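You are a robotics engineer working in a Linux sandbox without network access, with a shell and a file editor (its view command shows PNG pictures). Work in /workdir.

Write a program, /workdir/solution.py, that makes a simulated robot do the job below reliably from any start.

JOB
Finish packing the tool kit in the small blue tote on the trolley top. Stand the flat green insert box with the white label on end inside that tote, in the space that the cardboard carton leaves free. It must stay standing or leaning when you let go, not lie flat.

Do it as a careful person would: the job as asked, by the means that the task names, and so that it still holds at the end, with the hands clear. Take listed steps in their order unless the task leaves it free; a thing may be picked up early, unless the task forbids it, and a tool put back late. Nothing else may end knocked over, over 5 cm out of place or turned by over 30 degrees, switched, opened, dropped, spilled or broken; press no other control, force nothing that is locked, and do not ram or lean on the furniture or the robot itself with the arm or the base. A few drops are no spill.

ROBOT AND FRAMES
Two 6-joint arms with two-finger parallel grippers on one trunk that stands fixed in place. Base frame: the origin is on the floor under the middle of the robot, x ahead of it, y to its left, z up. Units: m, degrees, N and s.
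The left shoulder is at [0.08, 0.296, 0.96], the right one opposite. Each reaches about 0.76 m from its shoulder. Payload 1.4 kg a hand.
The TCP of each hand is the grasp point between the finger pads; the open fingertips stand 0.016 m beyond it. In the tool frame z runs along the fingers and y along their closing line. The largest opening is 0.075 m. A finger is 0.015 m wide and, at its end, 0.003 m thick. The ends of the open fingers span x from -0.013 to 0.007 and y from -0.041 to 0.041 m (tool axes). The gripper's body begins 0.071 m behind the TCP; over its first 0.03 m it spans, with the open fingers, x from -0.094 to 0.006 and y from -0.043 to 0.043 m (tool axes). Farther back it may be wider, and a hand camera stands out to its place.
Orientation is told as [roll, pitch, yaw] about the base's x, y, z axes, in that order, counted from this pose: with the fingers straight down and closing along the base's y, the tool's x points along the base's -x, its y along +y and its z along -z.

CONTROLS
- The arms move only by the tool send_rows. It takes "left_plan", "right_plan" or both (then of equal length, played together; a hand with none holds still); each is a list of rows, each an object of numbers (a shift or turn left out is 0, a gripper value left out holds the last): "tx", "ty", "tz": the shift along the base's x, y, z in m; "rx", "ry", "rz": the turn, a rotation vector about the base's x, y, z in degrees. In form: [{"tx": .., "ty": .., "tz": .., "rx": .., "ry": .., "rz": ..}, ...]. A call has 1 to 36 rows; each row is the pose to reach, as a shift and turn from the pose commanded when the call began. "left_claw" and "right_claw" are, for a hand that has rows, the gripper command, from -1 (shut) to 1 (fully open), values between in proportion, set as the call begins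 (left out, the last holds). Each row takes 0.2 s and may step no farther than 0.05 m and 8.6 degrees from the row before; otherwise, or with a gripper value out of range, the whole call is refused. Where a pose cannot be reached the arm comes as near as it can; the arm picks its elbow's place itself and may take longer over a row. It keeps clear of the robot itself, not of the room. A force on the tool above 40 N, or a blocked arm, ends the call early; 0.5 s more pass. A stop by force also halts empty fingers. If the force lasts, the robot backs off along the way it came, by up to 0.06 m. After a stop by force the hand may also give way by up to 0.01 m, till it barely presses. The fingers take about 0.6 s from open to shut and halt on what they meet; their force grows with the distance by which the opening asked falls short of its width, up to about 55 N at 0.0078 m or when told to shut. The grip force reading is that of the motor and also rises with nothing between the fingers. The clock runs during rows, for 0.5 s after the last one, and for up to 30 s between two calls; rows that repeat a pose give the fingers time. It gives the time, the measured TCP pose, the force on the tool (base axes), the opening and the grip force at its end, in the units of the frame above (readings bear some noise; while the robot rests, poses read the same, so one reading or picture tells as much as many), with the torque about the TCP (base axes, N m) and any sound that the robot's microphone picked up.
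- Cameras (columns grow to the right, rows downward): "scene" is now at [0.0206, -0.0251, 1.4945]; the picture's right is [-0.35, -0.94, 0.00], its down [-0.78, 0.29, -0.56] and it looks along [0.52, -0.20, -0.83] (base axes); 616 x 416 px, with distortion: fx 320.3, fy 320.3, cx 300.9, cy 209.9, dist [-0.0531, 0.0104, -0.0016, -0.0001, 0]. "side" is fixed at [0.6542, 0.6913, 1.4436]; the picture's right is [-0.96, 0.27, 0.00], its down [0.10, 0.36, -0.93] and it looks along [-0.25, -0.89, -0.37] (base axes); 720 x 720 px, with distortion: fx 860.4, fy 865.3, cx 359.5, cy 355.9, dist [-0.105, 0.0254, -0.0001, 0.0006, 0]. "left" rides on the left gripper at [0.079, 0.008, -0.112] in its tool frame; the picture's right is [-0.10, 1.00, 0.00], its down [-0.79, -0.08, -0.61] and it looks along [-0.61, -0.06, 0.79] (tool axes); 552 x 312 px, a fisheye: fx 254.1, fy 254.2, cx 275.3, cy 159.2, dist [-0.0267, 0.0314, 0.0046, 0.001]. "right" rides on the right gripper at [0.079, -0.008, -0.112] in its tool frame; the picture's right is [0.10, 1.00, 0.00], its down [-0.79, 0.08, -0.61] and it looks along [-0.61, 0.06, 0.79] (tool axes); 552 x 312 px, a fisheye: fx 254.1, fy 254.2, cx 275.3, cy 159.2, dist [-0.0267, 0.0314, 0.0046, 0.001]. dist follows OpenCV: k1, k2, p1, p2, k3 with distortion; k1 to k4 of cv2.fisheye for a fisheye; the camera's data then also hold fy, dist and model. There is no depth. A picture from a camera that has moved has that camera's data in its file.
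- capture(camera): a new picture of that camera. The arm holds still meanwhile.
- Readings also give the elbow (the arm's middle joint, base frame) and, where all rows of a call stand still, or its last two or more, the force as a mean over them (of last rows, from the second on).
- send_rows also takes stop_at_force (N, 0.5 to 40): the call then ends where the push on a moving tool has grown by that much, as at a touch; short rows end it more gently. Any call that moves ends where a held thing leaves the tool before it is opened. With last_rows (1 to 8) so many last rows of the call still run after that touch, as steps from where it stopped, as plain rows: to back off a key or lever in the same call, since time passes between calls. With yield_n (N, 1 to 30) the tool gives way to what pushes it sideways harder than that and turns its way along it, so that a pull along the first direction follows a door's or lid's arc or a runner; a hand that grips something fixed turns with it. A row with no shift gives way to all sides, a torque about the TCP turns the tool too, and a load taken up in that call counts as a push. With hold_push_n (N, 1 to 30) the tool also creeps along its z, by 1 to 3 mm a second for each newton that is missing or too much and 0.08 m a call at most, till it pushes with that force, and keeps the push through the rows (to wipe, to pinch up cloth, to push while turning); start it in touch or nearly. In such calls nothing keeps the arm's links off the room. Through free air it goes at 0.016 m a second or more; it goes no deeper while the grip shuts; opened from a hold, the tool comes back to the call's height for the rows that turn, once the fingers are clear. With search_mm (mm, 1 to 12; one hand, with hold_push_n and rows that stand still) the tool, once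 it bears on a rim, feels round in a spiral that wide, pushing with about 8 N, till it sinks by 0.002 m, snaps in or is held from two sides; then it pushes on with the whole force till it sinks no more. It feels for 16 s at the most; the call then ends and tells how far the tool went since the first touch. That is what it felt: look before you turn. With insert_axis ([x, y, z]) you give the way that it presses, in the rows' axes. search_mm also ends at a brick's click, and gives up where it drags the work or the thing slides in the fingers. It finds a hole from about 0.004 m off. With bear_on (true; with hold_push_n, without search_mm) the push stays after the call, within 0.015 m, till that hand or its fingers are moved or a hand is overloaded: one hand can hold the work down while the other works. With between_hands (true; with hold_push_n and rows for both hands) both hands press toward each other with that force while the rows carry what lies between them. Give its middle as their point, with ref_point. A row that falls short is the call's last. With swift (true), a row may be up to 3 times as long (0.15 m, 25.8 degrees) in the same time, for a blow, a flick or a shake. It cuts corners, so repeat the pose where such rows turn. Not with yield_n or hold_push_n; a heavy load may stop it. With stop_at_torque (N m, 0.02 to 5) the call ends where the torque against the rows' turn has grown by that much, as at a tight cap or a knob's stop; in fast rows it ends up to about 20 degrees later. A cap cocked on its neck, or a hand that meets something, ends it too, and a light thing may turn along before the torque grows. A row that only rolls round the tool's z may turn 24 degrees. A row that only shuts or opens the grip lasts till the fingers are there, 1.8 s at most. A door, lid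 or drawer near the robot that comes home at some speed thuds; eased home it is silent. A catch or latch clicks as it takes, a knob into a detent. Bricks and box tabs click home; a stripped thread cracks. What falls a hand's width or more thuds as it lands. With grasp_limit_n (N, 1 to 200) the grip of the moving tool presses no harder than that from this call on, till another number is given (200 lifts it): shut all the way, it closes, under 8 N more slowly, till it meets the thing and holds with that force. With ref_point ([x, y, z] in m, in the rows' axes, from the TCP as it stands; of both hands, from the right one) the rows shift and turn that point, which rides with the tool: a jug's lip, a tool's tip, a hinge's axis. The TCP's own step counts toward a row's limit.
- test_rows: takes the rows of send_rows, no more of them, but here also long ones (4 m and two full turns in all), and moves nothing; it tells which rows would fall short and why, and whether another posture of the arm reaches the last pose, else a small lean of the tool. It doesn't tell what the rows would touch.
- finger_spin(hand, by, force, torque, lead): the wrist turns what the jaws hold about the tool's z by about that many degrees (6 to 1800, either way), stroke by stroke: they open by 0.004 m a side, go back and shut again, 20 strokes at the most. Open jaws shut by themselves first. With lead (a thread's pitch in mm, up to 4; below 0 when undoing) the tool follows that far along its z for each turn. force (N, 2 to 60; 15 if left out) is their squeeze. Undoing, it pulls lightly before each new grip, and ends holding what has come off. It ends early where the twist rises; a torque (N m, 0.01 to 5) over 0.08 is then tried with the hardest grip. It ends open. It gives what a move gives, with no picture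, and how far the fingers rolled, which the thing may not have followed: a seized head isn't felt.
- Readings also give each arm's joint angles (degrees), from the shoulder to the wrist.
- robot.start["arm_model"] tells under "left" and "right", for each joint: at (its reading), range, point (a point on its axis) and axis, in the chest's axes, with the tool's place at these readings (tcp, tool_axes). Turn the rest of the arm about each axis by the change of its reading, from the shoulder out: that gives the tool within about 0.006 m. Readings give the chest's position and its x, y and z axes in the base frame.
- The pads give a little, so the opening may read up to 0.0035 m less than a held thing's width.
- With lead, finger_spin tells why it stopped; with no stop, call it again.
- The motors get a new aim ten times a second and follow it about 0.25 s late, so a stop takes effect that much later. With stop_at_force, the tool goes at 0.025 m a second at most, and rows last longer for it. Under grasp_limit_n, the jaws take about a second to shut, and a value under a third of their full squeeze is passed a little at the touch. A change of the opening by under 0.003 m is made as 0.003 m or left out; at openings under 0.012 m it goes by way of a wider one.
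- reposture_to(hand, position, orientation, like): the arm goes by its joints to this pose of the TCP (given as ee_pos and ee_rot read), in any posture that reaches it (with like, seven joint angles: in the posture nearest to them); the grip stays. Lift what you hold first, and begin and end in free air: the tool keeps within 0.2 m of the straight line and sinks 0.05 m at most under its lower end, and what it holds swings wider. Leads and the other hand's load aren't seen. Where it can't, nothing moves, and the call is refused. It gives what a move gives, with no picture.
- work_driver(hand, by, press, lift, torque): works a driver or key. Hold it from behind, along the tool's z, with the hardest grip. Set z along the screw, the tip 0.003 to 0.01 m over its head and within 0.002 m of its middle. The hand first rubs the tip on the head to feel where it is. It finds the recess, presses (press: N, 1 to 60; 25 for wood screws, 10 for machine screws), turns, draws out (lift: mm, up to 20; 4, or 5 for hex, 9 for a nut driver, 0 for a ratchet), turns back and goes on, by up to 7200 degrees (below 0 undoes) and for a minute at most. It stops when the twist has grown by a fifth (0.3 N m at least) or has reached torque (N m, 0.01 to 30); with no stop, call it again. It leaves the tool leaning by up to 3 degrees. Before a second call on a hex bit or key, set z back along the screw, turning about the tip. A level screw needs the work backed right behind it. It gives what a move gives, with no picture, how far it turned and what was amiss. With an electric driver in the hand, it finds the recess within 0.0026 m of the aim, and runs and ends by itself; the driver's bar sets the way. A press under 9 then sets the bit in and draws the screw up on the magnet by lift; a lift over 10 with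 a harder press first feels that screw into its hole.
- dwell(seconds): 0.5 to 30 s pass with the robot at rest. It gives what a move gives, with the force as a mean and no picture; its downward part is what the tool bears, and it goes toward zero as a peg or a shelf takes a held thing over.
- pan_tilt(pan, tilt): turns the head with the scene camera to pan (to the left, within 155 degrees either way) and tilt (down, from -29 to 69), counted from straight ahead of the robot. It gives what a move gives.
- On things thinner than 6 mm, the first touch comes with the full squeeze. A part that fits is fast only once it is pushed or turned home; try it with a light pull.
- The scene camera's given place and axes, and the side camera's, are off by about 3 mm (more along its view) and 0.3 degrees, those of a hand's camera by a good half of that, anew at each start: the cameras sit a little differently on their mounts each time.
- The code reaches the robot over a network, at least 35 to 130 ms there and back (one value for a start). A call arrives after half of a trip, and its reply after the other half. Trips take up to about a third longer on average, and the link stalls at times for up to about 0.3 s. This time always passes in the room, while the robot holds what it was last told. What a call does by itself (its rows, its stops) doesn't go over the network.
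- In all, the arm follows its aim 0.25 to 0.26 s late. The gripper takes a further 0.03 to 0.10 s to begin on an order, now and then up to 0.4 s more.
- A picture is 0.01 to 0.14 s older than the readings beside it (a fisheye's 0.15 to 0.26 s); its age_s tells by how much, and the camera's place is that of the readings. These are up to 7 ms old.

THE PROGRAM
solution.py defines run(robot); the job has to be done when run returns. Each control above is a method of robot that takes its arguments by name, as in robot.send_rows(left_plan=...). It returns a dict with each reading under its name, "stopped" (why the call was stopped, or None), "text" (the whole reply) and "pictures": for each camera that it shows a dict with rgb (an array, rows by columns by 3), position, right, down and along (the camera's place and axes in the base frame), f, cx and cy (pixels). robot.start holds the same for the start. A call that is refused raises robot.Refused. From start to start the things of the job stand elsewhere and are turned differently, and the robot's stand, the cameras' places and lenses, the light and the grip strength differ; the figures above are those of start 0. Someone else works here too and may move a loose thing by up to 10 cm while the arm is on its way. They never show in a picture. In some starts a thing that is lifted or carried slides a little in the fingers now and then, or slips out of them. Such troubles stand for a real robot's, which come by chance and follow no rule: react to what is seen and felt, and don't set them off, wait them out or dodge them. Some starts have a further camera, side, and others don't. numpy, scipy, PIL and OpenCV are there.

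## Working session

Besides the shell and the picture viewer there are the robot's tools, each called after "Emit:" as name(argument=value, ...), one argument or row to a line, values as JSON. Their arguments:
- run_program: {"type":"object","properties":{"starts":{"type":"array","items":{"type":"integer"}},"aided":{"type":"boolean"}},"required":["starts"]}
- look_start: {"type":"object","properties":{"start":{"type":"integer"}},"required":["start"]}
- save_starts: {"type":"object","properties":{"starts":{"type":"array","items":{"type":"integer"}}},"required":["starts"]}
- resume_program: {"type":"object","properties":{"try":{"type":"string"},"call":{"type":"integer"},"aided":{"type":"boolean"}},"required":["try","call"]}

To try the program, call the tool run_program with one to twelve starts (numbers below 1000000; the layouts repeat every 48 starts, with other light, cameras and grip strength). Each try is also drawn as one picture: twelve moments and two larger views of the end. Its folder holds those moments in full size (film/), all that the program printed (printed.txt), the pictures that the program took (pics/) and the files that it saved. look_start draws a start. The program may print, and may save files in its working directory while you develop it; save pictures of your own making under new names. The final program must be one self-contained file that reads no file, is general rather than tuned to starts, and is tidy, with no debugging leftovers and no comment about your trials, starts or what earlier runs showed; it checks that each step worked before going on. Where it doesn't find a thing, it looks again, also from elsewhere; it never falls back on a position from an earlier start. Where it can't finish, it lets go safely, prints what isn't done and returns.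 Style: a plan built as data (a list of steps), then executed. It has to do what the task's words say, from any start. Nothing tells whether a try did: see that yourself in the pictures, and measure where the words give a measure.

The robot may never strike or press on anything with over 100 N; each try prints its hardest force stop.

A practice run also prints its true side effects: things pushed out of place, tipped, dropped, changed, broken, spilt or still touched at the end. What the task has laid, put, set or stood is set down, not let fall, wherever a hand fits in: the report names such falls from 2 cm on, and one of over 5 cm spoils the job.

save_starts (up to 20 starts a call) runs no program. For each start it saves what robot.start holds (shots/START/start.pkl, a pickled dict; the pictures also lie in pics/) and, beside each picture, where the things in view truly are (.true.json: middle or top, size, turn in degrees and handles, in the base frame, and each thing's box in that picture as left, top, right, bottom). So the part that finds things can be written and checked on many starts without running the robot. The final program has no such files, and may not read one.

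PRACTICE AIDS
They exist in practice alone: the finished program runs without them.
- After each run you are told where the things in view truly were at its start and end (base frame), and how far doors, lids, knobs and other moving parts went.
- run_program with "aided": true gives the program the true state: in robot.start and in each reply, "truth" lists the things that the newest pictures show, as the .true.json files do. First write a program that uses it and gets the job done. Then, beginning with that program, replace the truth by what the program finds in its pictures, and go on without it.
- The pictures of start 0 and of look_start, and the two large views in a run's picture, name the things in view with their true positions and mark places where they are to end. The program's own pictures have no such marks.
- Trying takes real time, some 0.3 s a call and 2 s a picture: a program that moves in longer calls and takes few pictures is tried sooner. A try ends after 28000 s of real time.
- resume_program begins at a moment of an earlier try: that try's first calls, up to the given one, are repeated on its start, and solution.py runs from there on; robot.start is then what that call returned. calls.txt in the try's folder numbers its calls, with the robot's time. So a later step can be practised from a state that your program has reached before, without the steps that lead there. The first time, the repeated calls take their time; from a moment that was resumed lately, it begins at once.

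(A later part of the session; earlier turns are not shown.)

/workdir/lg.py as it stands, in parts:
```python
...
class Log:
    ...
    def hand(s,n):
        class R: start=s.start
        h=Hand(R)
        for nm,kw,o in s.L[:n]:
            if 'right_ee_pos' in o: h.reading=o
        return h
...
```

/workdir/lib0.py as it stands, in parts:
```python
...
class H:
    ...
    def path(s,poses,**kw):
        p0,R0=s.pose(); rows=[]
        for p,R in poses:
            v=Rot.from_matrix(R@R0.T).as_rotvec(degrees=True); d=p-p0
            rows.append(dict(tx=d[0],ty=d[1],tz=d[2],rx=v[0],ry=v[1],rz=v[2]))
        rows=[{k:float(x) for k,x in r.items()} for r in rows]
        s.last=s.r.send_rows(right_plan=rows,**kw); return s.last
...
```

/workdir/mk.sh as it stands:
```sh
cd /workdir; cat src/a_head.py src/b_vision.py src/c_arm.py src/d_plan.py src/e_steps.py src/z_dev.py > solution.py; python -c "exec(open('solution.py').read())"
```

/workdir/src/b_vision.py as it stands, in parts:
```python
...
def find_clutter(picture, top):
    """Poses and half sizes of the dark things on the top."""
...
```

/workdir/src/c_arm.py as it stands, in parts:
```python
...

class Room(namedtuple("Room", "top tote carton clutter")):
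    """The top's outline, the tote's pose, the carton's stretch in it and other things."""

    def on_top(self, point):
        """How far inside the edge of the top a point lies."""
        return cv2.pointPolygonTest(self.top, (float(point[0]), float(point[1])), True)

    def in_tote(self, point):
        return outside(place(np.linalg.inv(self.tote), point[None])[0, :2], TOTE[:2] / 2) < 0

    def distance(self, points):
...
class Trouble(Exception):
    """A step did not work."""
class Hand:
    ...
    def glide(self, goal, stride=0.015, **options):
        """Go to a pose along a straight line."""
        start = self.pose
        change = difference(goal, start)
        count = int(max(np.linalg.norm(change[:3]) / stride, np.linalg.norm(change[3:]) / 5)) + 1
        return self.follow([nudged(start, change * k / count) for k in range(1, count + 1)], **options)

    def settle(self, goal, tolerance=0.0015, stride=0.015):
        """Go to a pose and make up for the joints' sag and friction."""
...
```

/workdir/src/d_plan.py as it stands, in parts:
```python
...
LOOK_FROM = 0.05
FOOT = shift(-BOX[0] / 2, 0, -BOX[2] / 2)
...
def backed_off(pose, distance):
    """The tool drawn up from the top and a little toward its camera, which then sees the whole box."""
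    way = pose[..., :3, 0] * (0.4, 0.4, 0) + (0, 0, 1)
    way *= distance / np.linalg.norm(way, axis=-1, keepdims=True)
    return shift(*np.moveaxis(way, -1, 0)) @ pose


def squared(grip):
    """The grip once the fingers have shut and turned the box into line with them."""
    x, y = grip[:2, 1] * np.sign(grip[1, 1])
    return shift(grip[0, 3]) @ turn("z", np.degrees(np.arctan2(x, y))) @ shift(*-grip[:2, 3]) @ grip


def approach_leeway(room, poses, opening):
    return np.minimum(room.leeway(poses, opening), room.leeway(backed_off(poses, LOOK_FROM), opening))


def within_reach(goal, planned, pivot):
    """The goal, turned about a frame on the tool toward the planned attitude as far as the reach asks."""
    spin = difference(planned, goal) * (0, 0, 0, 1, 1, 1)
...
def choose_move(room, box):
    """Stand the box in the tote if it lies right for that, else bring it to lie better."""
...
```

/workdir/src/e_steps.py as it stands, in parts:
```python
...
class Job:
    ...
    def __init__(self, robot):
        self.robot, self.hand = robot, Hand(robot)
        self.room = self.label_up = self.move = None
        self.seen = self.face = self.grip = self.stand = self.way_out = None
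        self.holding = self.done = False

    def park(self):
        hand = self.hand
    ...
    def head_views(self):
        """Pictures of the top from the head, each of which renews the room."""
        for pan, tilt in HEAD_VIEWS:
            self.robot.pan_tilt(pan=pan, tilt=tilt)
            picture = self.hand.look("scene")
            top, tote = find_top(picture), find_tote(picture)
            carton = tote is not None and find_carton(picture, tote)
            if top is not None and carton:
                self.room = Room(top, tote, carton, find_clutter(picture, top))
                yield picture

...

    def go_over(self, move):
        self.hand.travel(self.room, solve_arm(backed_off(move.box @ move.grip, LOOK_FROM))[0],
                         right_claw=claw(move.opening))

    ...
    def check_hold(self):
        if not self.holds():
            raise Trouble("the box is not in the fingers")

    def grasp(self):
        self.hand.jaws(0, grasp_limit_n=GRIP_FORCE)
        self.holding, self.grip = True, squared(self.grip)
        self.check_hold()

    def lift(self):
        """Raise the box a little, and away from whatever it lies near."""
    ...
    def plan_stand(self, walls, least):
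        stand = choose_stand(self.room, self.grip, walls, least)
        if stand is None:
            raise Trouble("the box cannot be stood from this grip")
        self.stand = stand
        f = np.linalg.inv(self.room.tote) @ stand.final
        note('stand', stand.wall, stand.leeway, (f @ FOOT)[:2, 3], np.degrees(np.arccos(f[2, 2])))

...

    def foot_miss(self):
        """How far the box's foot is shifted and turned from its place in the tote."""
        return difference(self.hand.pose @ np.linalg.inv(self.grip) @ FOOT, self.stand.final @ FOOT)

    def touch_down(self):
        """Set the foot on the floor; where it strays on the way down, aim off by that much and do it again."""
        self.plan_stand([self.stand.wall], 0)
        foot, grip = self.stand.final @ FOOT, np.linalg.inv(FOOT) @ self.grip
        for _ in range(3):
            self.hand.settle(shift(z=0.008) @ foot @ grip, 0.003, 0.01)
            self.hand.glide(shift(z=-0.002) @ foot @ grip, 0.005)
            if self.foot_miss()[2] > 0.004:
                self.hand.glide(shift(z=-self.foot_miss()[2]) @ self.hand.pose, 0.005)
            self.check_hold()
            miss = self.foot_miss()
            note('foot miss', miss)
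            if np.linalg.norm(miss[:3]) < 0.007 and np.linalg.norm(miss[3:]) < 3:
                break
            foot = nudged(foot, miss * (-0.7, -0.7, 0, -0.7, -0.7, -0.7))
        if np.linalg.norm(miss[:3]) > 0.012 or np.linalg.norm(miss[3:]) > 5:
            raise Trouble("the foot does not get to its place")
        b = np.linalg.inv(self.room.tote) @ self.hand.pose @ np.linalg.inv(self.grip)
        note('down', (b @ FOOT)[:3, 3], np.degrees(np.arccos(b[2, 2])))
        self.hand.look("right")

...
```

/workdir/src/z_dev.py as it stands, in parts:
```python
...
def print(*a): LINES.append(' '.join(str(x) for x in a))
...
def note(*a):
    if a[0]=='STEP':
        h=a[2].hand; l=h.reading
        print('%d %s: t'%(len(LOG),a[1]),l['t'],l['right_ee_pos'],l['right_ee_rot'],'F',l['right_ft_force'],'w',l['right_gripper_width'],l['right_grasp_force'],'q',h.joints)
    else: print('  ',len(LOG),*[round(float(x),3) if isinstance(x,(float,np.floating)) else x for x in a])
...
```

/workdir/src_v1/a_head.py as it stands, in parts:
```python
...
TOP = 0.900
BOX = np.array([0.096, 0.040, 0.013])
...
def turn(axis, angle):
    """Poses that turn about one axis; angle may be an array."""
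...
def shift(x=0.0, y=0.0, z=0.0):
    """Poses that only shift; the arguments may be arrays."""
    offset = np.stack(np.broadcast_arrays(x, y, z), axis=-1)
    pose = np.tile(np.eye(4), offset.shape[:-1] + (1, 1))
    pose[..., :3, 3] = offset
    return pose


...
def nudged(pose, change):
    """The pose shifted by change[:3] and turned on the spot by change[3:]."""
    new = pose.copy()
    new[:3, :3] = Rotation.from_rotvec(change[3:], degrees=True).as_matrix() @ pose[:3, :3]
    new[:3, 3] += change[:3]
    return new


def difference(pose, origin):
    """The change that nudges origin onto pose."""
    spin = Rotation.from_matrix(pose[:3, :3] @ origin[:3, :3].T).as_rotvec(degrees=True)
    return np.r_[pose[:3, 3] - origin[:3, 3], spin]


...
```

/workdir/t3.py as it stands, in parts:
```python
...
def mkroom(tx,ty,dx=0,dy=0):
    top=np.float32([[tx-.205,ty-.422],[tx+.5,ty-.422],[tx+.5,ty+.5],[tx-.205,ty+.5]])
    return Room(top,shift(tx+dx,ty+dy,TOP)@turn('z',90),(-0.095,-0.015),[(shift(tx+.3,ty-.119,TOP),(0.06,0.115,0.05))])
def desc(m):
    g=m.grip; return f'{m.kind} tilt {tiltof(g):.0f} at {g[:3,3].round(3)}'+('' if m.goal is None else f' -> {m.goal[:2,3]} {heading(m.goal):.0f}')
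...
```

View /tmp/a.png

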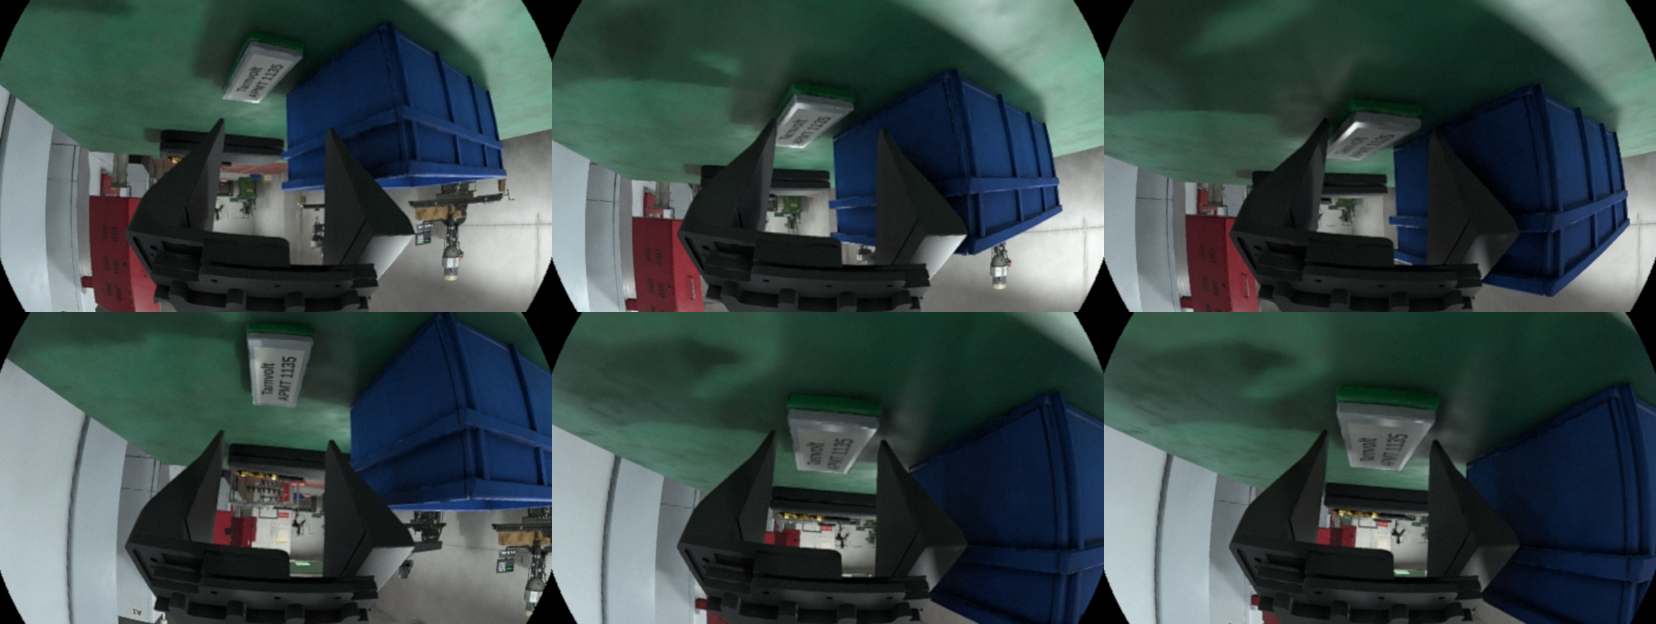

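```bash
cd /workdir && python - <<'EOF'
from lg import *
import glob,os,re
for run in sorted(glob.glob('runs/01[78]_*')):
    run=os.path.basename(run); L=Log(run); txt=open(f'runs/{run}/notes.txt').read()
    for m in re.finditer(r'(\d+) foot miss (.*)',txt):
        n=int(m[1]); out=[]
        for k in (n-1,n):
            nm,kw,o=L.L[k-1]; r=kw['right_plan'][-1]; cmd=np.array([r[k] for k in ('tx','ty','tz','rx','ry','rz')])
            got=difference(L.hand(k).pose,L.hand(k-1).pose)
            out.append('cmd %s got %s ry %.1f F %s'%((cmd[:3]*1e3).round(0),(got[:3]*1e3).round(0),got[4],o['right_ft_force']))
        second=abs(cmd[0])+abs(cmd[1])<1e-9
        print(run.ljust(13),(np.array(m[2].strip('[] ').split(),float)[:3]*1e3).round(0),' | '.join(out if second else out[1:]))
EOF
```

```text
017_start102  [1. 1. 0.] cmd [  1.   0. -11.] got [ 2.  1. -8.] ry -0.1 F [3.2, 2.1, 3.2]
017_start107  [4. 4. 2.] cmd [-0. -1. -9.] got [ 3.  3. -5.] ry -1.1 F [4.4, 4.2, 2.3]
017_start50   [1. 0. 2.] cmd [  1.   0. -12.] got [ 1.  0. -8.] ry 0.4 F [0.5, 0.6, 2.3]
017_start60   [ 4.  2. -0.] cmd [ -0.   0. -10.] got [ 3.  2. -9.] ry -0.6 F [4.4, 4.2, 2.9]
017_start61   [ 2. -0. -2.] cmd [  0.  -0. -12.] got [  2.  -1. -11.] ry 0.2 F [-4.6, -3.2, -1.0]
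017_start62   [ 4.  2. -0.] cmd [ 0. -0. -8.] got [ 3.  2. -6.] ry -0.6 F [4.3, 4.8, 3.4]
017_start63   [1. 2. 2.] cmd [ 2.  1. -9.] got [ 2.  2. -5.] ry -0.8 F [12.5, 9.0, 3.1]
017_start64   [ 2.  2. -1.] cmd [ -0.   0. -10.] got [ 1.  1. -9.] ry -0.5 F [0.9, 0.3, 2.1]
017_start66   [4. 2. 0.] cmd [ -1.  -2. -10.] got [ 2. -1. -8.] ry -0.1 F [5.3, 3.8, 3.5]
017_start67   [6. 4. 2.] cmd [  1.   1. -12.] got [ 6.  4. -8.] ry -1.6 F [11.7, 5.6, 6.1]
017_start67   [-1.  1.  2.] cmd [  1.   1. -10.] got [ 3.  3. -6.] ry -1.1 F [12.8, 6.6, 4.8]
017_start98   [3. 3. 2.] cmd [ -1.  -1. -10.] got [ 2.  1. -6.] ry -0.6 F [11.8, 8.6, 3.1]
018_start104  [ 2.  1. -1.] cmd [ -0.   1. -10.] got [ 2.  2. -9.] ry -0.4 F [0.0, 0.3, 1.1]
018_start113  [5. 4. 3.] cmd [-0.  1. -8.] got [ 3.  4. -4.] ry -1.4 F [9.8, 9.3, 4.8]
018_start146  [12.  6.  8.] cmd [ -0.   1. -11.] got [ 3.  2. -0.] ry -0.7 F [-6.9, -3.7, -0.9] | cmd [ 0.  0. -9.] got [ 5.  3. -0.] ry -1.7 F [4.8, 3.4, 5.1]
018_start146  [ 0. -2.  7.] cmd [ -2.  -1. -11.] got [ 2.  1. -1.] ry -1.0 F [-9.3, -4.7, 0.2] | cmd [ 0.  0. -7.] got [ 1. -1. -1.] ry -0.5 F [3.7, 3.5, 6.0]
018_start155  [1. 1. 2.] cmd [ -0.   0. -12.] got [ 1.  1. -8.] ry 0.1 F [1.1, 1.6, 1.6]
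018_start65   [-0.  1.  0.] cmd [ 1. -1. -8.] got [ 0.  0. -6.] ry 0.2 F [1.5, 2.2, 1.5]
018_start9    [ 2.  1. -2.] cmd [ -1.  -2. -12.] got [  2.  -1. -12.] ry 0.5 F [-7.4, -5.6, -4.0]
```

```bash
cd /workdir && python - <<'EOF'
s=open('src/e_steps.py').read()
old=s[s.index('    def foot_miss(self):'):s.index("        b = np.linalg.inv(self.room.tote) @ self.hand.pose")]
new='''    def touch_down(self):
        """Set the foot on the floor; where it strays on the way down, aim off by that much and do it again."""
        self.plan_stand([self.stand.wall], 0)
        aim, grip = self.stand.final @ FOOT, np.linalg.inv(FOOT) @ self.grip
        for _ in range(3):
            self.hand.settle(shift(z=0.008) @ aim @ grip, 0.003, 0.01)
            self.hand.glide(shift(z=-0.001) @ aim @ grip, 0.005)
            self.check_hold()
            miss = difference(self.hand.pose @ np.linalg.inv(grip), self.stand.final @ FOOT)
            note('foot miss', miss)
            if np.linalg.norm(miss[:2]) < 0.007 and np.linalg.norm(miss[3:]) < 3:
                break
            aim = nudged(aim, miss * (-0.7, -0.7, 0, -0.7, -0.7, -0.7))
        if np.abs(miss[:3]).max() > 0.012 or np.linalg.norm(miss[3:]) > 5:
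            raise Trouble("the foot does not get to its place")
'''
s=s.replace(old,new)
s=s.replace("self.room = Room(top, tote, carton, find_clutter(picture, top))","self.room = Room(top, tote, carton, find_clutter(picture, top), self.tried)")
s=s.replace("        self.holding = self.done = False\n","        self.holding = self.done = False\n        self.tried = []\n")
s=s.replace('''    def go_over(self, move):
''','''    def go_over(self, move):
        self.tried.append(move.box @ move.grip)
''')
s=s.replace('''        self.holding, self.grip = True, squared(self.grip)
        self.check_hold()
''','''        self.holding, self.grip = True, squared(self.grip)
        self.check_hold()
        self.tried.clear()
''')
open('src/e_steps.py','w').write(s)
s=open('src/c_arm.py').read()
s=s.replace('''class Room(namedtuple("Room", "top tote carton clutter")):
    """The top's outline, the tote's pose, the carton's stretch in it and other things."""
''','''class Room(namedtuple("Room", "top tote carton clutter tried", defaults=[()])):
    """The top's outline, the tote's pose, the carton's stretch in it, other things and tool poses tried in vain."""
''')
open('src/c_arm.py','w').write(s)
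s=open('src/d_plan.py').read()
s=s.replace('''def approach_leeway(room, poses, opening):
    return np.minimum(room.leeway(poses, opening), room.leeway(backed_off(poses, LOOK_FROM), opening))
''','''def approach_leeway(room, poses, opening):
    """The leeway at tool poses and on the way to them; none where the like has been tried twice in vain."""
    leeway = np.minimum(room.leeway(poses, opening), room.leeway(backed_off(poses, LOOK_FROM), opening))
    tries = sum(np.linalg.norm((poses - pose) * (1, 1, 1, 12), axis=(-2, -1)) < 0.5 for pose in room.tried)
    return np.where(tries < 2, leeway, 0)
''')
open('src/d_plan.py','w').write(s)
EOF
sh mk.sh; cat > t21.py <<'EOF'
from t3 import *
for (tx,ty,x,y,yaw) in [(.5,-.031,.5323,-.1785,2),(.55,-.031,.683,-.199,115),(.55,-.031,.42,-.25,-110),(.6,-.031,.47,-.33,105)]:
    tried=[]; room=mkroom(tx,ty)._replace(tried=tried); box=shift(x,y,TOP+BOX[2]/2)@turn('z',yaw)
    for k in range(9):
        try: m=choose_move(room,box)
        except Trouble as e: print(e); break
        tried.append(m.box@m.grip)
        if k%2==0: print(desc(m))
    print()
EOF
python t21.py
```

```text
hook tilt -25 at [0.054 0.013 0.016] -> [ 0.4399 -0.2168] 2
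hook tilt -27 at [0.065 0.017 0.013] -> [ 0.4399 -0.2168] 2
hook tilt -23 at [0.06  0.014 0.016] -> [ 0.4399 -0.2168] 2
hook tilt -43 at [0.061 0.019 0.015] -> [ 0.4399 -0.2168] 2
hook tilt -23 at [0.065 0.017 0.015] -> [ 0.4399 -0.2168] 2

drag tilt 9 at [0.002 0.012 0.029] -> [ 0.6123 -0.2697] 115
drag tilt 12 at [0.002 0.011 0.028] -> [ 0.6123 -0.2697] 115
drag tilt 4 at [0.001 0.013 0.029] -> [ 0.6123 -0.2697] 115
drag tilt -22 at [-0.004  0.012  0.029] -> [ 0.6123 -0.2697] 115
drag tilt 8 at [-0.016  0.012  0.029] -> [ 0.6123 -0.2697] 115

stand tilt 19 at [0.036 0.    0.013]
carry tilt 10 at [ 0.003 -0.     0.011] -> [ 0.395 -0.145] -90
carry tilt 40 at [ 0.01  -0.     0.011] -> [ 0.395 -0.145] -90
carry tilt -0 at [-0.   -0.    0.01] -> [ 0.42 -0.27] -60
carry tilt 19 at [ 0.005 -0.002  0.012] -> [ 0.395 -0.145] -90

stand tilt 16 at [0.035 0.    0.012]
carry tilt 20 at [ 0.005 -0.     0.012] -> [ 0.47 -0.27] 120
carry tilt 10 at [-0.015  0.     0.012] -> [ 0.47 -0.22] 120
carry tilt 40 at [-0.008  0.     0.011] -> [ 0.47 -0.27] 120
carry tilt 9 at [0.003 0.001 0.011] -> [ 0.47 -0.27] 120
```

```bash
cd /workdir && ls && cat mk.sh && wc -l src/*.py && cat src/a_head.py
```

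```text
cases.pkl
dev.py
exp.py
exp0.npy
lg.py
lib0.py
lst.py
mk.sh
mkexp.py
mont.py
nt.sh
o1.txt
o2.txt
pics
rel.py
runs
shots
solution.py
src
src_v1
start0
t1.py
t10.py
t11.py
t12.py
t13.py
t14.py
t15.py
t16.py
t17.py
t18.py
t19.py
t2.py
t20.py
t21.py
t3.py
t4.py
t5.py
t6.py
t7.py
t8.py
t9.py
cd /workdir; cat src/a_head.py src/b_vision.py src/c_arm.py src/d_plan.py src/e_steps.py src/z_dev.py > solution.py; python -c "exec(open('solution.py').read())"
   82 src/a_head.py
  327 src/b_vision.py
  212 src/c_arm.py
  216 src/d_plan.py
  337 src/e_steps.py
   36 src/z_dev.py
   43 src/z_exp.py
   22 src/z_tmp.py
 1275 total
"""Stand the insert box on end in the tote, leaning on a wall beside the carton.

The right hand takes the lying box across its width near one end, tips it
upright, sets its foot on the tote's floor and lets it lean on the wall. A box
that lies where this grip is out of reach is first raked nearer or set down
again at a better place. Each round looks, builds a list of steps and runs it.

Poses are 4 x 4 matrices in the base frame. Units are metres and degrees.
"""
from collections import namedtuple
from itertools import product

import cv2
import numpy as np
from scipy.spatial.transform import Rotation

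# The work place. The box's frame has x along it and z out of its label.
TOP = 0.900
BOX = np.array([0.096, 0.040, 0.013])
LID = np.array([0.094, 0.038, 0.0055])
TOTE = np.array([0.200, 0.140, 0.100])
RIM = np.array([0.208, 0.148, 0.008])
TOTE_INSIDE = np.array([0.194, 0.134])
TOTE_FLOOR = TOP + 0.005
CARTON_HEIGHT = 0.040


# ---------------------------------------------------------------- geometry

def turn(axis, angle):
    """Poses that turn about one axis; angle may be an array."""
    a = np.radians(angle)
    i, j = {"x": (1, 2), "y": (2, 0), "z": (0, 1)}[axis]
    pose = np.tile(np.eye(4), np.shape(a) + (1, 1))
    pose[..., i, i] = pose[..., j, j] = np.cos(a)
    pose[..., j, i] = np.sin(a)
    pose[..., i, j] = -np.sin(a)
    return pose


def shift(x=0.0, y=0.0, z=0.0):
    """Poses that only shift; the arguments may be arrays."""
    offset = np.stack(np.broadcast_arrays(x, y, z), axis=-1)
    pose = np.tile(np.eye(4), offset.shape[:-1] + (1, 1))
    pose[..., :3, 3] = offset
    return pose


def place(pose, points):
    """Points given in a frame (or in many), told in its parent frame."""
    return points @ np.swapaxes(pose[..., :3, :3], -1, -2) + pose[..., None, :3, 3]


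def nudged(pose, change):
    """The pose shifted by change[:3] and turned on the spot by change[3:]."""
    new = pose.copy()
    new[:3, :3] = Rotation.from_rotvec(change[3:], degrees=True).as_matrix() @ pose[:3, :3]
    new[:3, 3] += change[:3]
    return new


def difference(pose, origin):
    """The change that nudges origin onto pose."""
    spin = Rotation.from_matrix(pose[:3, :3] @ origin[:3, :3].T).as_rotvec(degrees=True)
    return np.r_[pose[:3, 3] - origin[:3, 3], spin]


def heading(pose):
    return np.degrees(np.arctan2(pose[1, 0], pose[0, 0]))


def grid(*ranges):
    """All combinations of the ranges, as one array for each of them."""
    return np.array(list(product(*ranges)), float).T


def cuboid(size, centre=(0, 0, 0)):
    """The four lower and the four upper corners."""
    ring = [(-1, -1), (1, -1), (1, 1), (-1, 1)]
    return np.array([(x, y, z) for z in (-1, 1) for x, y in ring]) * np.divide(size, 2) + centre
```

```bash
cd /workdir && cat src/b_vision.py
```

```text
# ------------------------------------------------------------------ vision

FACES = [(3, 2, 1, 0), (4, 5, 6, 7), (0, 1, 5, 4), (1, 2, 6, 5), (2, 3, 7, 6), (3, 0, 4, 7)]
LID_CORNERS = cuboid(LID, (0, 0, (BOX[2] - LID[2]) / 2))
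BASE_CORNERS = cuboid(BOX - (0, 0, LID[2]), (0, 0, LID[2] / 2))
TOTE_CORNERS = np.r_[cuboid(TOTE + (0.002, 0.002, 0), (0, 0, TOTE[2] / 2))[:4],
                     cuboid(RIM, (0, 0, TOTE[2] - RIM[2] / 2))[4:]]
CELL, FINE_CELL = 0.002, 0.0008
WORK_AREA = (0.15, 1.10, -0.65, 0.55)
PROBES = np.diag([2e-4] * 3 + [0.2] * 3)
ON_THE_TOP = (0.05, 0.05, 0.0002, 0.05, 0.05, 20)

Face = namedtuple("Face", "label_up view")


def project(picture, points):
    """Pixel places of points in the base frame; NaN for those out of sight."""
    axes = np.array([picture["right"], picture["down"], picture["along"]])
    x, y, z = np.moveaxis((points - np.asarray(picture["position"])) @ axes.T, -1, 0)
    k = picture["dist"]
    radius = np.hypot(x, y) + 1e-9
    angle = np.arctan2(radius, z)
    if picture["model"] == "fisheye":
        scale = angle * np.polyval([k[3], k[2], k[1], k[0], 1], angle ** 2) / radius
        u, v = x * scale, y * scale
    else:
        a, b = x / np.maximum(z, 1e-3), y / np.maximum(z, 1e-3)
        r2 = a * a + b * b
        scale = np.polyval([k[4], k[1], k[0], 1], r2)
        u = a * scale + 2 * k[2] * a * b + k[3] * (r2 + 2 * a * a)
        v = b * scale + k[2] * (r2 + 2 * b * b) + 2 * k[3] * a * b
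    pixels = np.stack([picture["f"] * u + picture["cx"], picture["fy"] * v + picture["cy"]], -1)
    return np.where((angle < 1.05)[..., None], pixels, np.nan)


def sample(image, pixels):
    """The image's values at an array of pixel places; NaN outside it."""
    at = np.nan_to_num(pixels, nan=-9).astype(np.float32)
    return cv2.remap(np.float32(image), at[..., 0], at[..., 1], cv2.INTER_LINEAR,
                     borderValue=(np.nan,) * 3)


def top_view(picture, height, area=WORK_AREA):
    """The points of a level plane and the colours that the picture shows there."""
    x, y = np.meshgrid(np.arange(*area[:2], CELL), np.arange(*area[2:], CELL), indexing="ij")
    points = np.stack([x, y, np.full_like(x, height)], -1)
    return points, sample(picture["rgb"], project(picture, points))


def tints(colours):
    """Red and blue against green as log ratios, which a shadow leaves alone."""
    logs = np.log(np.float32(colours) + 8)
    return logs[..., 0] - logs[..., 1], logs[..., 2] - logs[..., 1]


def is_blue(colours):
    red, blue = tints(colours)
    return (blue > 0.35) & (red < -0.2)


def is_mat(colours):
    red, blue = tints(colours)
    return (red < -0.25) & (blue < 0.1) & (colours[..., 1] > 25)


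def is_card(colours):
    red, blue = tints(colours)
    return (red > 0.05) & (blue < -0.2) & (colours[..., 0] > 50)


def paleness(colours, mat_red):
    """1 on the label and the clear lid, 0 on the mat, the tote and the hand."""
    red, blue = tints(colours)
    neutral = np.clip((red + 0.42) / 0.2, 0, 1) * (red < 0.25) * (np.abs(blue) < 0.35)
    bright = np.clip((colours[..., 0] / mat_red - 0.9) / 0.8, 0, 1)
    return np.nan_to_num(neutral * bright)


def greenness(colours):
    """1 on the box's own vivid green, 0 on the duller mat and on all else."""
    red, blue = tints(colours)
    return np.nan_to_num(np.clip((-0.65 - red) / 0.25, 0, 1) * (blue < 0.1))


def extra_green(colours):
    return colours[..., 1] - np.maximum(colours[..., 0], 0.45 * colours[..., 2])


def likeness(colours, label_up, mat_red=20):
    return paleness(colours, mat_red) if label_up else greenness(colours)


def blobs(mask):
    """The connected patches of a mask, largest first."""
    mask = cv2.morphologyEx(np.uint8(mask), cv2.MORPH_OPEN, np.ones((3, 3), np.uint8))
    _, labels, stats, _ = cv2.connectedComponentsWithStats(mask)
    return [labels == k + 1 for k in np.argsort(-stats[1:, cv2.CC_STAT_AREA])[:4]]


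def outline(corners, pose, eye):
    """Points along the edges that bound a body seen from eye, and their directions."""
    at = place(pose, corners)
    edges = set()
    for face in FACES:
        a, b, c = at[list(face[:3])]
        if np.cross(b - a, c - b) @ (eye - a) > 0:
            edges ^= {frozenset(pair) for pair in zip(face, face[1:] + face[:1])}
    points, ways = [], []
    for a, b in (corners[sorted(edge)] for edge in edges or [(4, 5)]):
        length = np.linalg.norm(b - a)
        if length > 0.02:
            points.append(a + np.linspace(0.1, 0.9, 10 + int(length / 0.01))[:, None] * (b - a))
            ways.append(np.tile((b - a) / length, (len(points[-1]), 1)))
    return np.concatenate(points), np.concatenate(ways)


def improve(change, misses, spread, weigh):
    """One Gauss-Newton step on the change of a pose, held back by its spread."""
    miss = misses(change)
    slope = np.stack([(miss - misses(change + probe)) / probe.sum() for probe in PROBES], 1)
    known = np.isfinite(slope).all(1)
    slope, miss, weight = slope[known], miss[known], weigh(miss)[known]
    stiffness = np.array(spread) ** -2.0
    return change + np.linalg.solve(slope.T * weight @ slope + np.diag(stiffness),
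                                    slope.T @ (weight * miss) - change * stiffness)


def fit_outline(picture, image, corners, guess, spread, reach):
    """Fit a body to the edges of an image that is brighter on it than round it.

    spread tells how far each of the six coordinates may stray from the guess,
    and reach how many pixels off the edges may be. Returns the pose and the
    share of the outline that lies on an edge.
    """
    image = cv2.GaussianBlur(np.float32(image), (0, 0), 0.7)
    change = np.zeros(6)
    for span in np.geomspace(reach, 2, 6):
        pose = nudged(guess, change)
        points, ways = outline(corners, pose, np.asarray(picture["position"]))
        pixels = project(picture, place(pose, points))
        along = project(picture, place(pose, points + 1e-3 * ways)) - pixels
        along /= np.linalg.norm(along, axis=1, keepdims=True)
        out = along[:, ::-1] * (1, -1)
        middle = project(picture, place(pose, corners).mean(0))
        out *= np.sign(np.sum(out * (pixels - middle), 1, keepdims=True))
        steps = np.arange(-span - 0.5, span + 0.6, 0.25)
        rays = pixels[:, None] + steps[:, None] * out[:, None]
        profile = sum(sample(image, rays + k * along[:, None]) for k in (-1, 0, 1)) / 3
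        drop = np.nan_to_num(profile[:, :-4] - profile[:, 4:])
        peak = np.argmax(drop * np.exp(-0.5 * (steps[2:-2] / span) ** 2), 1)
        peak = np.clip(peak, 1, drop.shape[1] - 2)
        before, strength, after = (drop[np.arange(len(peak)), peak + k] for k in (-1, 0, 1))
        between = 0.125 * (before - after) / np.minimum(before + after - 2 * strength, -1e-6)
        seen = strength > 4
        edge = (pixels + (steps[2 + peak] + np.clip(between, -0.25, 0.25))[:, None] * out)[seen]

        def misses(trial):
            pixels = project(picture, place(nudged(guess, trial), points[seen]))
            return np.sum((edge - pixels) * out[seen], 1)

        trust = np.minimum(strength[seen] / 12, 1)
        for _ in range(4):
            change = improve(change, misses, spread, lambda miss: trust / (1 + (4 * miss / span) ** 2))
    in_sight = np.isfinite(profile[:, len(steps) // 2]).sum()
    return nudged(guess, change), np.sum(np.abs(misses(change)) < 1) / max(in_sight, 0.3 * len(points))


def find_top(picture):
    """The outline of the trolley's green top, or None."""
    points, colours = top_view(picture, TOP)
    mat = is_mat(colours) & (colours[..., 1] > 0.62 * np.nanmedian(colours[is_mat(colours), 1]))
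    found = blobs(cv2.erode(np.uint8(mat), np.ones((5, 5), np.uint8)))
    if not found or found[0].sum() * CELL ** 2 < 0.1:
        return None
    return cv2.convexHull(np.float32(points[found[0], :2]))[:, 0]


def fit_tote(picture, guess, spread, reach):
    """The tote's pose near a guess and the share of its outline that was found."""
    return fit_outline(picture, np.float32(picture["rgb"]) @ (0, -1, 1), TOTE_CORNERS, guess, spread, reach)


def find_tote(picture):
    """The pose of the middle of the tote's foot, with x along it, or None."""
    points, colours = top_view(picture, TOP + TOTE[2])
    for blob in blobs(is_blue(colours)):
        seen = np.float32(points[blob, :2])
        if not 0.015 < len(seen) * CELL ** 2 < 0.09:
            continue
        hull = cv2.convexHull(seen)[:, 0]
        ways = turn("z", np.arange(0, 360, 7.5))[:, :2, 0]
        eye = np.asarray(picture["position"])
        squeeze = (eye[2] - TOP - TOTE[2]) / (eye[2] - TOP - TOTE_CORNERS[:, 2:])
        best = None
        for yaw in range(0, 180, 3):
            pose = shift(*hull.mean(0), TOP) @ turn("z", yaw)
            for _ in range(3):
                drawn = eye[:2] + (place(pose, TOTE_CORNERS)[:, :2] - eye[:2]) * squeeze
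                gaps = (hull @ ways.T).max(0) - (drawn @ ways.T).max(0)
                pose[:2, 3] += 2 * gaps @ ways / len(ways)
            if best is None or np.abs(gaps).mean() < best[0]:
                best = np.abs(gaps).mean(), pose
        pose, share = fit_tote(picture, best[1], ON_THE_TOP, 7)
        if share > 0.6:
            return pose
    return None


def find_carton(picture, tote):
    """The stretch of the tote's length that the carton takes up, or None."""
    x, y = np.meshgrid(*(np.arange(-half, half, CELL) for half in TOTE_INSIDE / 2), indexing="ij")
    inside = np.stack([x, y, np.full_like(x, TOTE_FLOOR - TOP + CARTON_HEIGHT)], -1)
    found = blobs(is_card(sample(picture["rgb"], project(picture, place(tote, inside)))))
    if not found or found[0].sum() * CELL ** 2 < 0.0004:
        return None
    return x[found[0]].min(), x[found[0]].max()


def find_clutter(picture, top):
    """Poses and half sizes of the dark things on the top."""
    points, colours = top_view(picture, TOP + 0.02)
    red, blue = tints(colours)
    dark = (np.abs(red) < 0.2) & (np.abs(blue) < 0.3) & (colours[..., 1] < np.median(colours[is_mat(colours), 1]))
    on_top = cv2.fillConvexPoly(np.zeros(dark.shape, np.uint8), np.int32((top - points[0, 0, :2]) / CELL)[:, ::-1], 1)
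    found = [blob for blob in blobs(dark & cv2.erode(on_top, np.ones((15, 15)))) if blob.sum() * CELL ** 2 > 0.004]
    return [(shift(*middle, TOP) @ turn("z", yaw), np.r_[np.divide(size, 2), 0.05])
            for middle, size, yaw in (cv2.minAreaRect(np.float32(points[blob, :2])) for blob in found)]


def match_box(picture, height, area, label_up, least):
    """Level poses at which the picture shows something like the box's upper face, best first."""
    points, colours = top_view(picture, height + BOX[2], area)
    mat = is_mat(colours)
    like = np.float32(likeness(colours, label_up, max(np.median(colours[mat, 0]), 35) if mat.any() else 35))
    unknown = np.float32(is_blue(colours))
    steps = np.arange(-34, 35) * CELL
    cells = np.stack(np.meshgrid(steps, steps, indexing="ij"), -1)
    yaws, scores = range(0, 180, 6), []
    for yaw in yaws:
        beyond = (np.abs(cells @ turn("z", yaw)[:2, :2]) - LID[:2] / 2).max(-1)
        core, ring = (np.float32(part / part.sum()) for part in (beyond < -0.002, abs(beyond - 0.008) < 0.004))
        scores.append(cv2.filter2D(like, -1, core - ring) / np.maximum(1 - 0.8 * cv2.filter2D(unknown, -1, core), 0.5))
    best = np.max(scores, 0)
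    while best.max() > least:
        at = np.unravel_index(np.argmax(best), best.shape)
        yield shift(*points[at][:2], height + BOX[2] / 2) @ turn("z", yaws[np.argmax([s[at] for s in scores])])
        best[np.linalg.norm(points - points[at], axis=-1) < 0.05] = 0


def fit_box(picture, guess, label_up, spread, reach):
    """The box's pose near a guess and the share of the outline of its upper part that was found."""
    rgb = np.float32(picture["rgb"])
    image, corners = (rgb[..., ::2].min(-1), LID_CORNERS) if label_up else (extra_green(rgb), BASE_CORNERS)
    return fit_outline(picture, image, corners, guess, spread, reach)


def find_box(picture, room):
    """The pose of the box where it lies flat on the top, and whether its label is up; or None."""
    for label_up, least_outline in ((True, 0.6), (False, 0.4)):
        for guess in match_box(picture, TOP, WORK_AREA, label_up, 0.72):
            ray = np.linspace(guess[:3, 3], picture["position"], 200)
            if room.on_top(ray[0]) > 0 and not room.in_tote(ray[0]) and room.distance(ray).min() > 0.002:
                reach = 0.012 * picture["f"] / np.linalg.norm(ray[-1] - ray[0])
                pose, share = fit_box(picture, guess, label_up, ON_THE_TOP, reach)
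                if share > least_outline:
                    return pose, label_up
    return None


def shows_box(picture, poses):
    """Whether the picture shows the upper half of the box's face at one of these poses."""
    x, y = grid(np.linspace(0, 0.042, 12), np.linspace(-0.013, 0.013, 7))
    colours = sample(picture["rgb"], project(picture, place(poses, np.c_[x, y, 0 * x + BOX[2] / 2])))
    return max(likeness(colours, label_up).mean(-1).max() for label_up in (True, False)) > 0.7


def face_view(picture, pose, label_up, margin=(0, 0)):
    """The upper face of a box at this pose, straightened: its label, or else its green against the rest."""
    rows, columns = np.add((56, 21) if label_up else (70, 33), margin)
    x, y = np.mgrid[-rows:rows + 1, -columns:columns + 1] * FINE_CELL
    colours = sample(picture["rgb"], project(picture, place(pose, np.stack([x, y, 0 * x + BOX[2] / 2], -1))))
    view = np.log(colours[..., 1] + 8) if label_up else extra_green(colours)
    hidden = np.isnan(colours[..., 1]) | (is_blue(colours) & label_up)
    return np.where(cv2.dilate(np.uint8(hidden), np.ones((7, 7))), np.nan, view)


def detail(view, blur):
    """The detail of a view at one scale, free of light and shade."""
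    known = np.isfinite(view)
    fine, coarse = (cv2.GaussianBlur(np.nan_to_num(view), (0, 0), width)
                    / (cv2.GaussianBlur(np.float32(known), (0, 0), width) + 1e-6) for width in (blur, 3 * blur))
    rest = np.where(known, fine - coarse, np.nan)
    return rest / np.sqrt(np.nansum(rest ** 2) / (known.sum() + 1) + 1e-6)


def track_face(picture, face, guesses, spread):
    """The box's pose at which an earlier view of its face fits the picture, and how well it fits.

    The search begins round each of the guesses, of which the first is the likeliest.
    """
    margin, starts = np.array([35, 12]), []
    for guess in guesses:
        wide = face_view(picture, guess, face.label_up, margin)
        scores = cv2.matchTemplate(*(np.float32(np.nan_to_num(detail(view, 2))) for view in (wide, face.view)),
                                   cv2.TM_CCORR_NORMED)
        offset = np.unravel_index(np.argmax(scores), scores.shape) - margin
        starts.append((scores.max(), guess @ shift(*offset * FINE_CELL)))
    change = difference(max(starts, key=lambda start: start[0])[1], guesses[0])
    for blur in (3, 1.5):

        def misses(trial):
            view = face_view(picture, nudged(guesses[0], trial), face.label_up)
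            return (detail(face.view + 0 * view, blur) - detail(view + 0 * face.view, blur)).ravel()

        for _ in range(8):
            change = improve(change, misses, spread, lambda miss: 0.2 / blur ** 2 / (1 + (2 * miss) ** 2))
    miss = misses(change)
    miss = miss[np.isfinite(miss)]
    return nudged(guesses[0], change), 1 - np.mean(miss ** 2) / 2 if len(miss) > 0.35 * face.view.size else 0


def seen_from(picture, frame):
    """The same picture with its camera told in another frame."""
    axes = {name: np.asarray(picture[name]) @ frame[:3, :3] for name in ("right", "down", "along")}
    return {**picture, **axes, "position": (picture["position"] - frame[:3, 3]) @ frame[:3, :3]}
```

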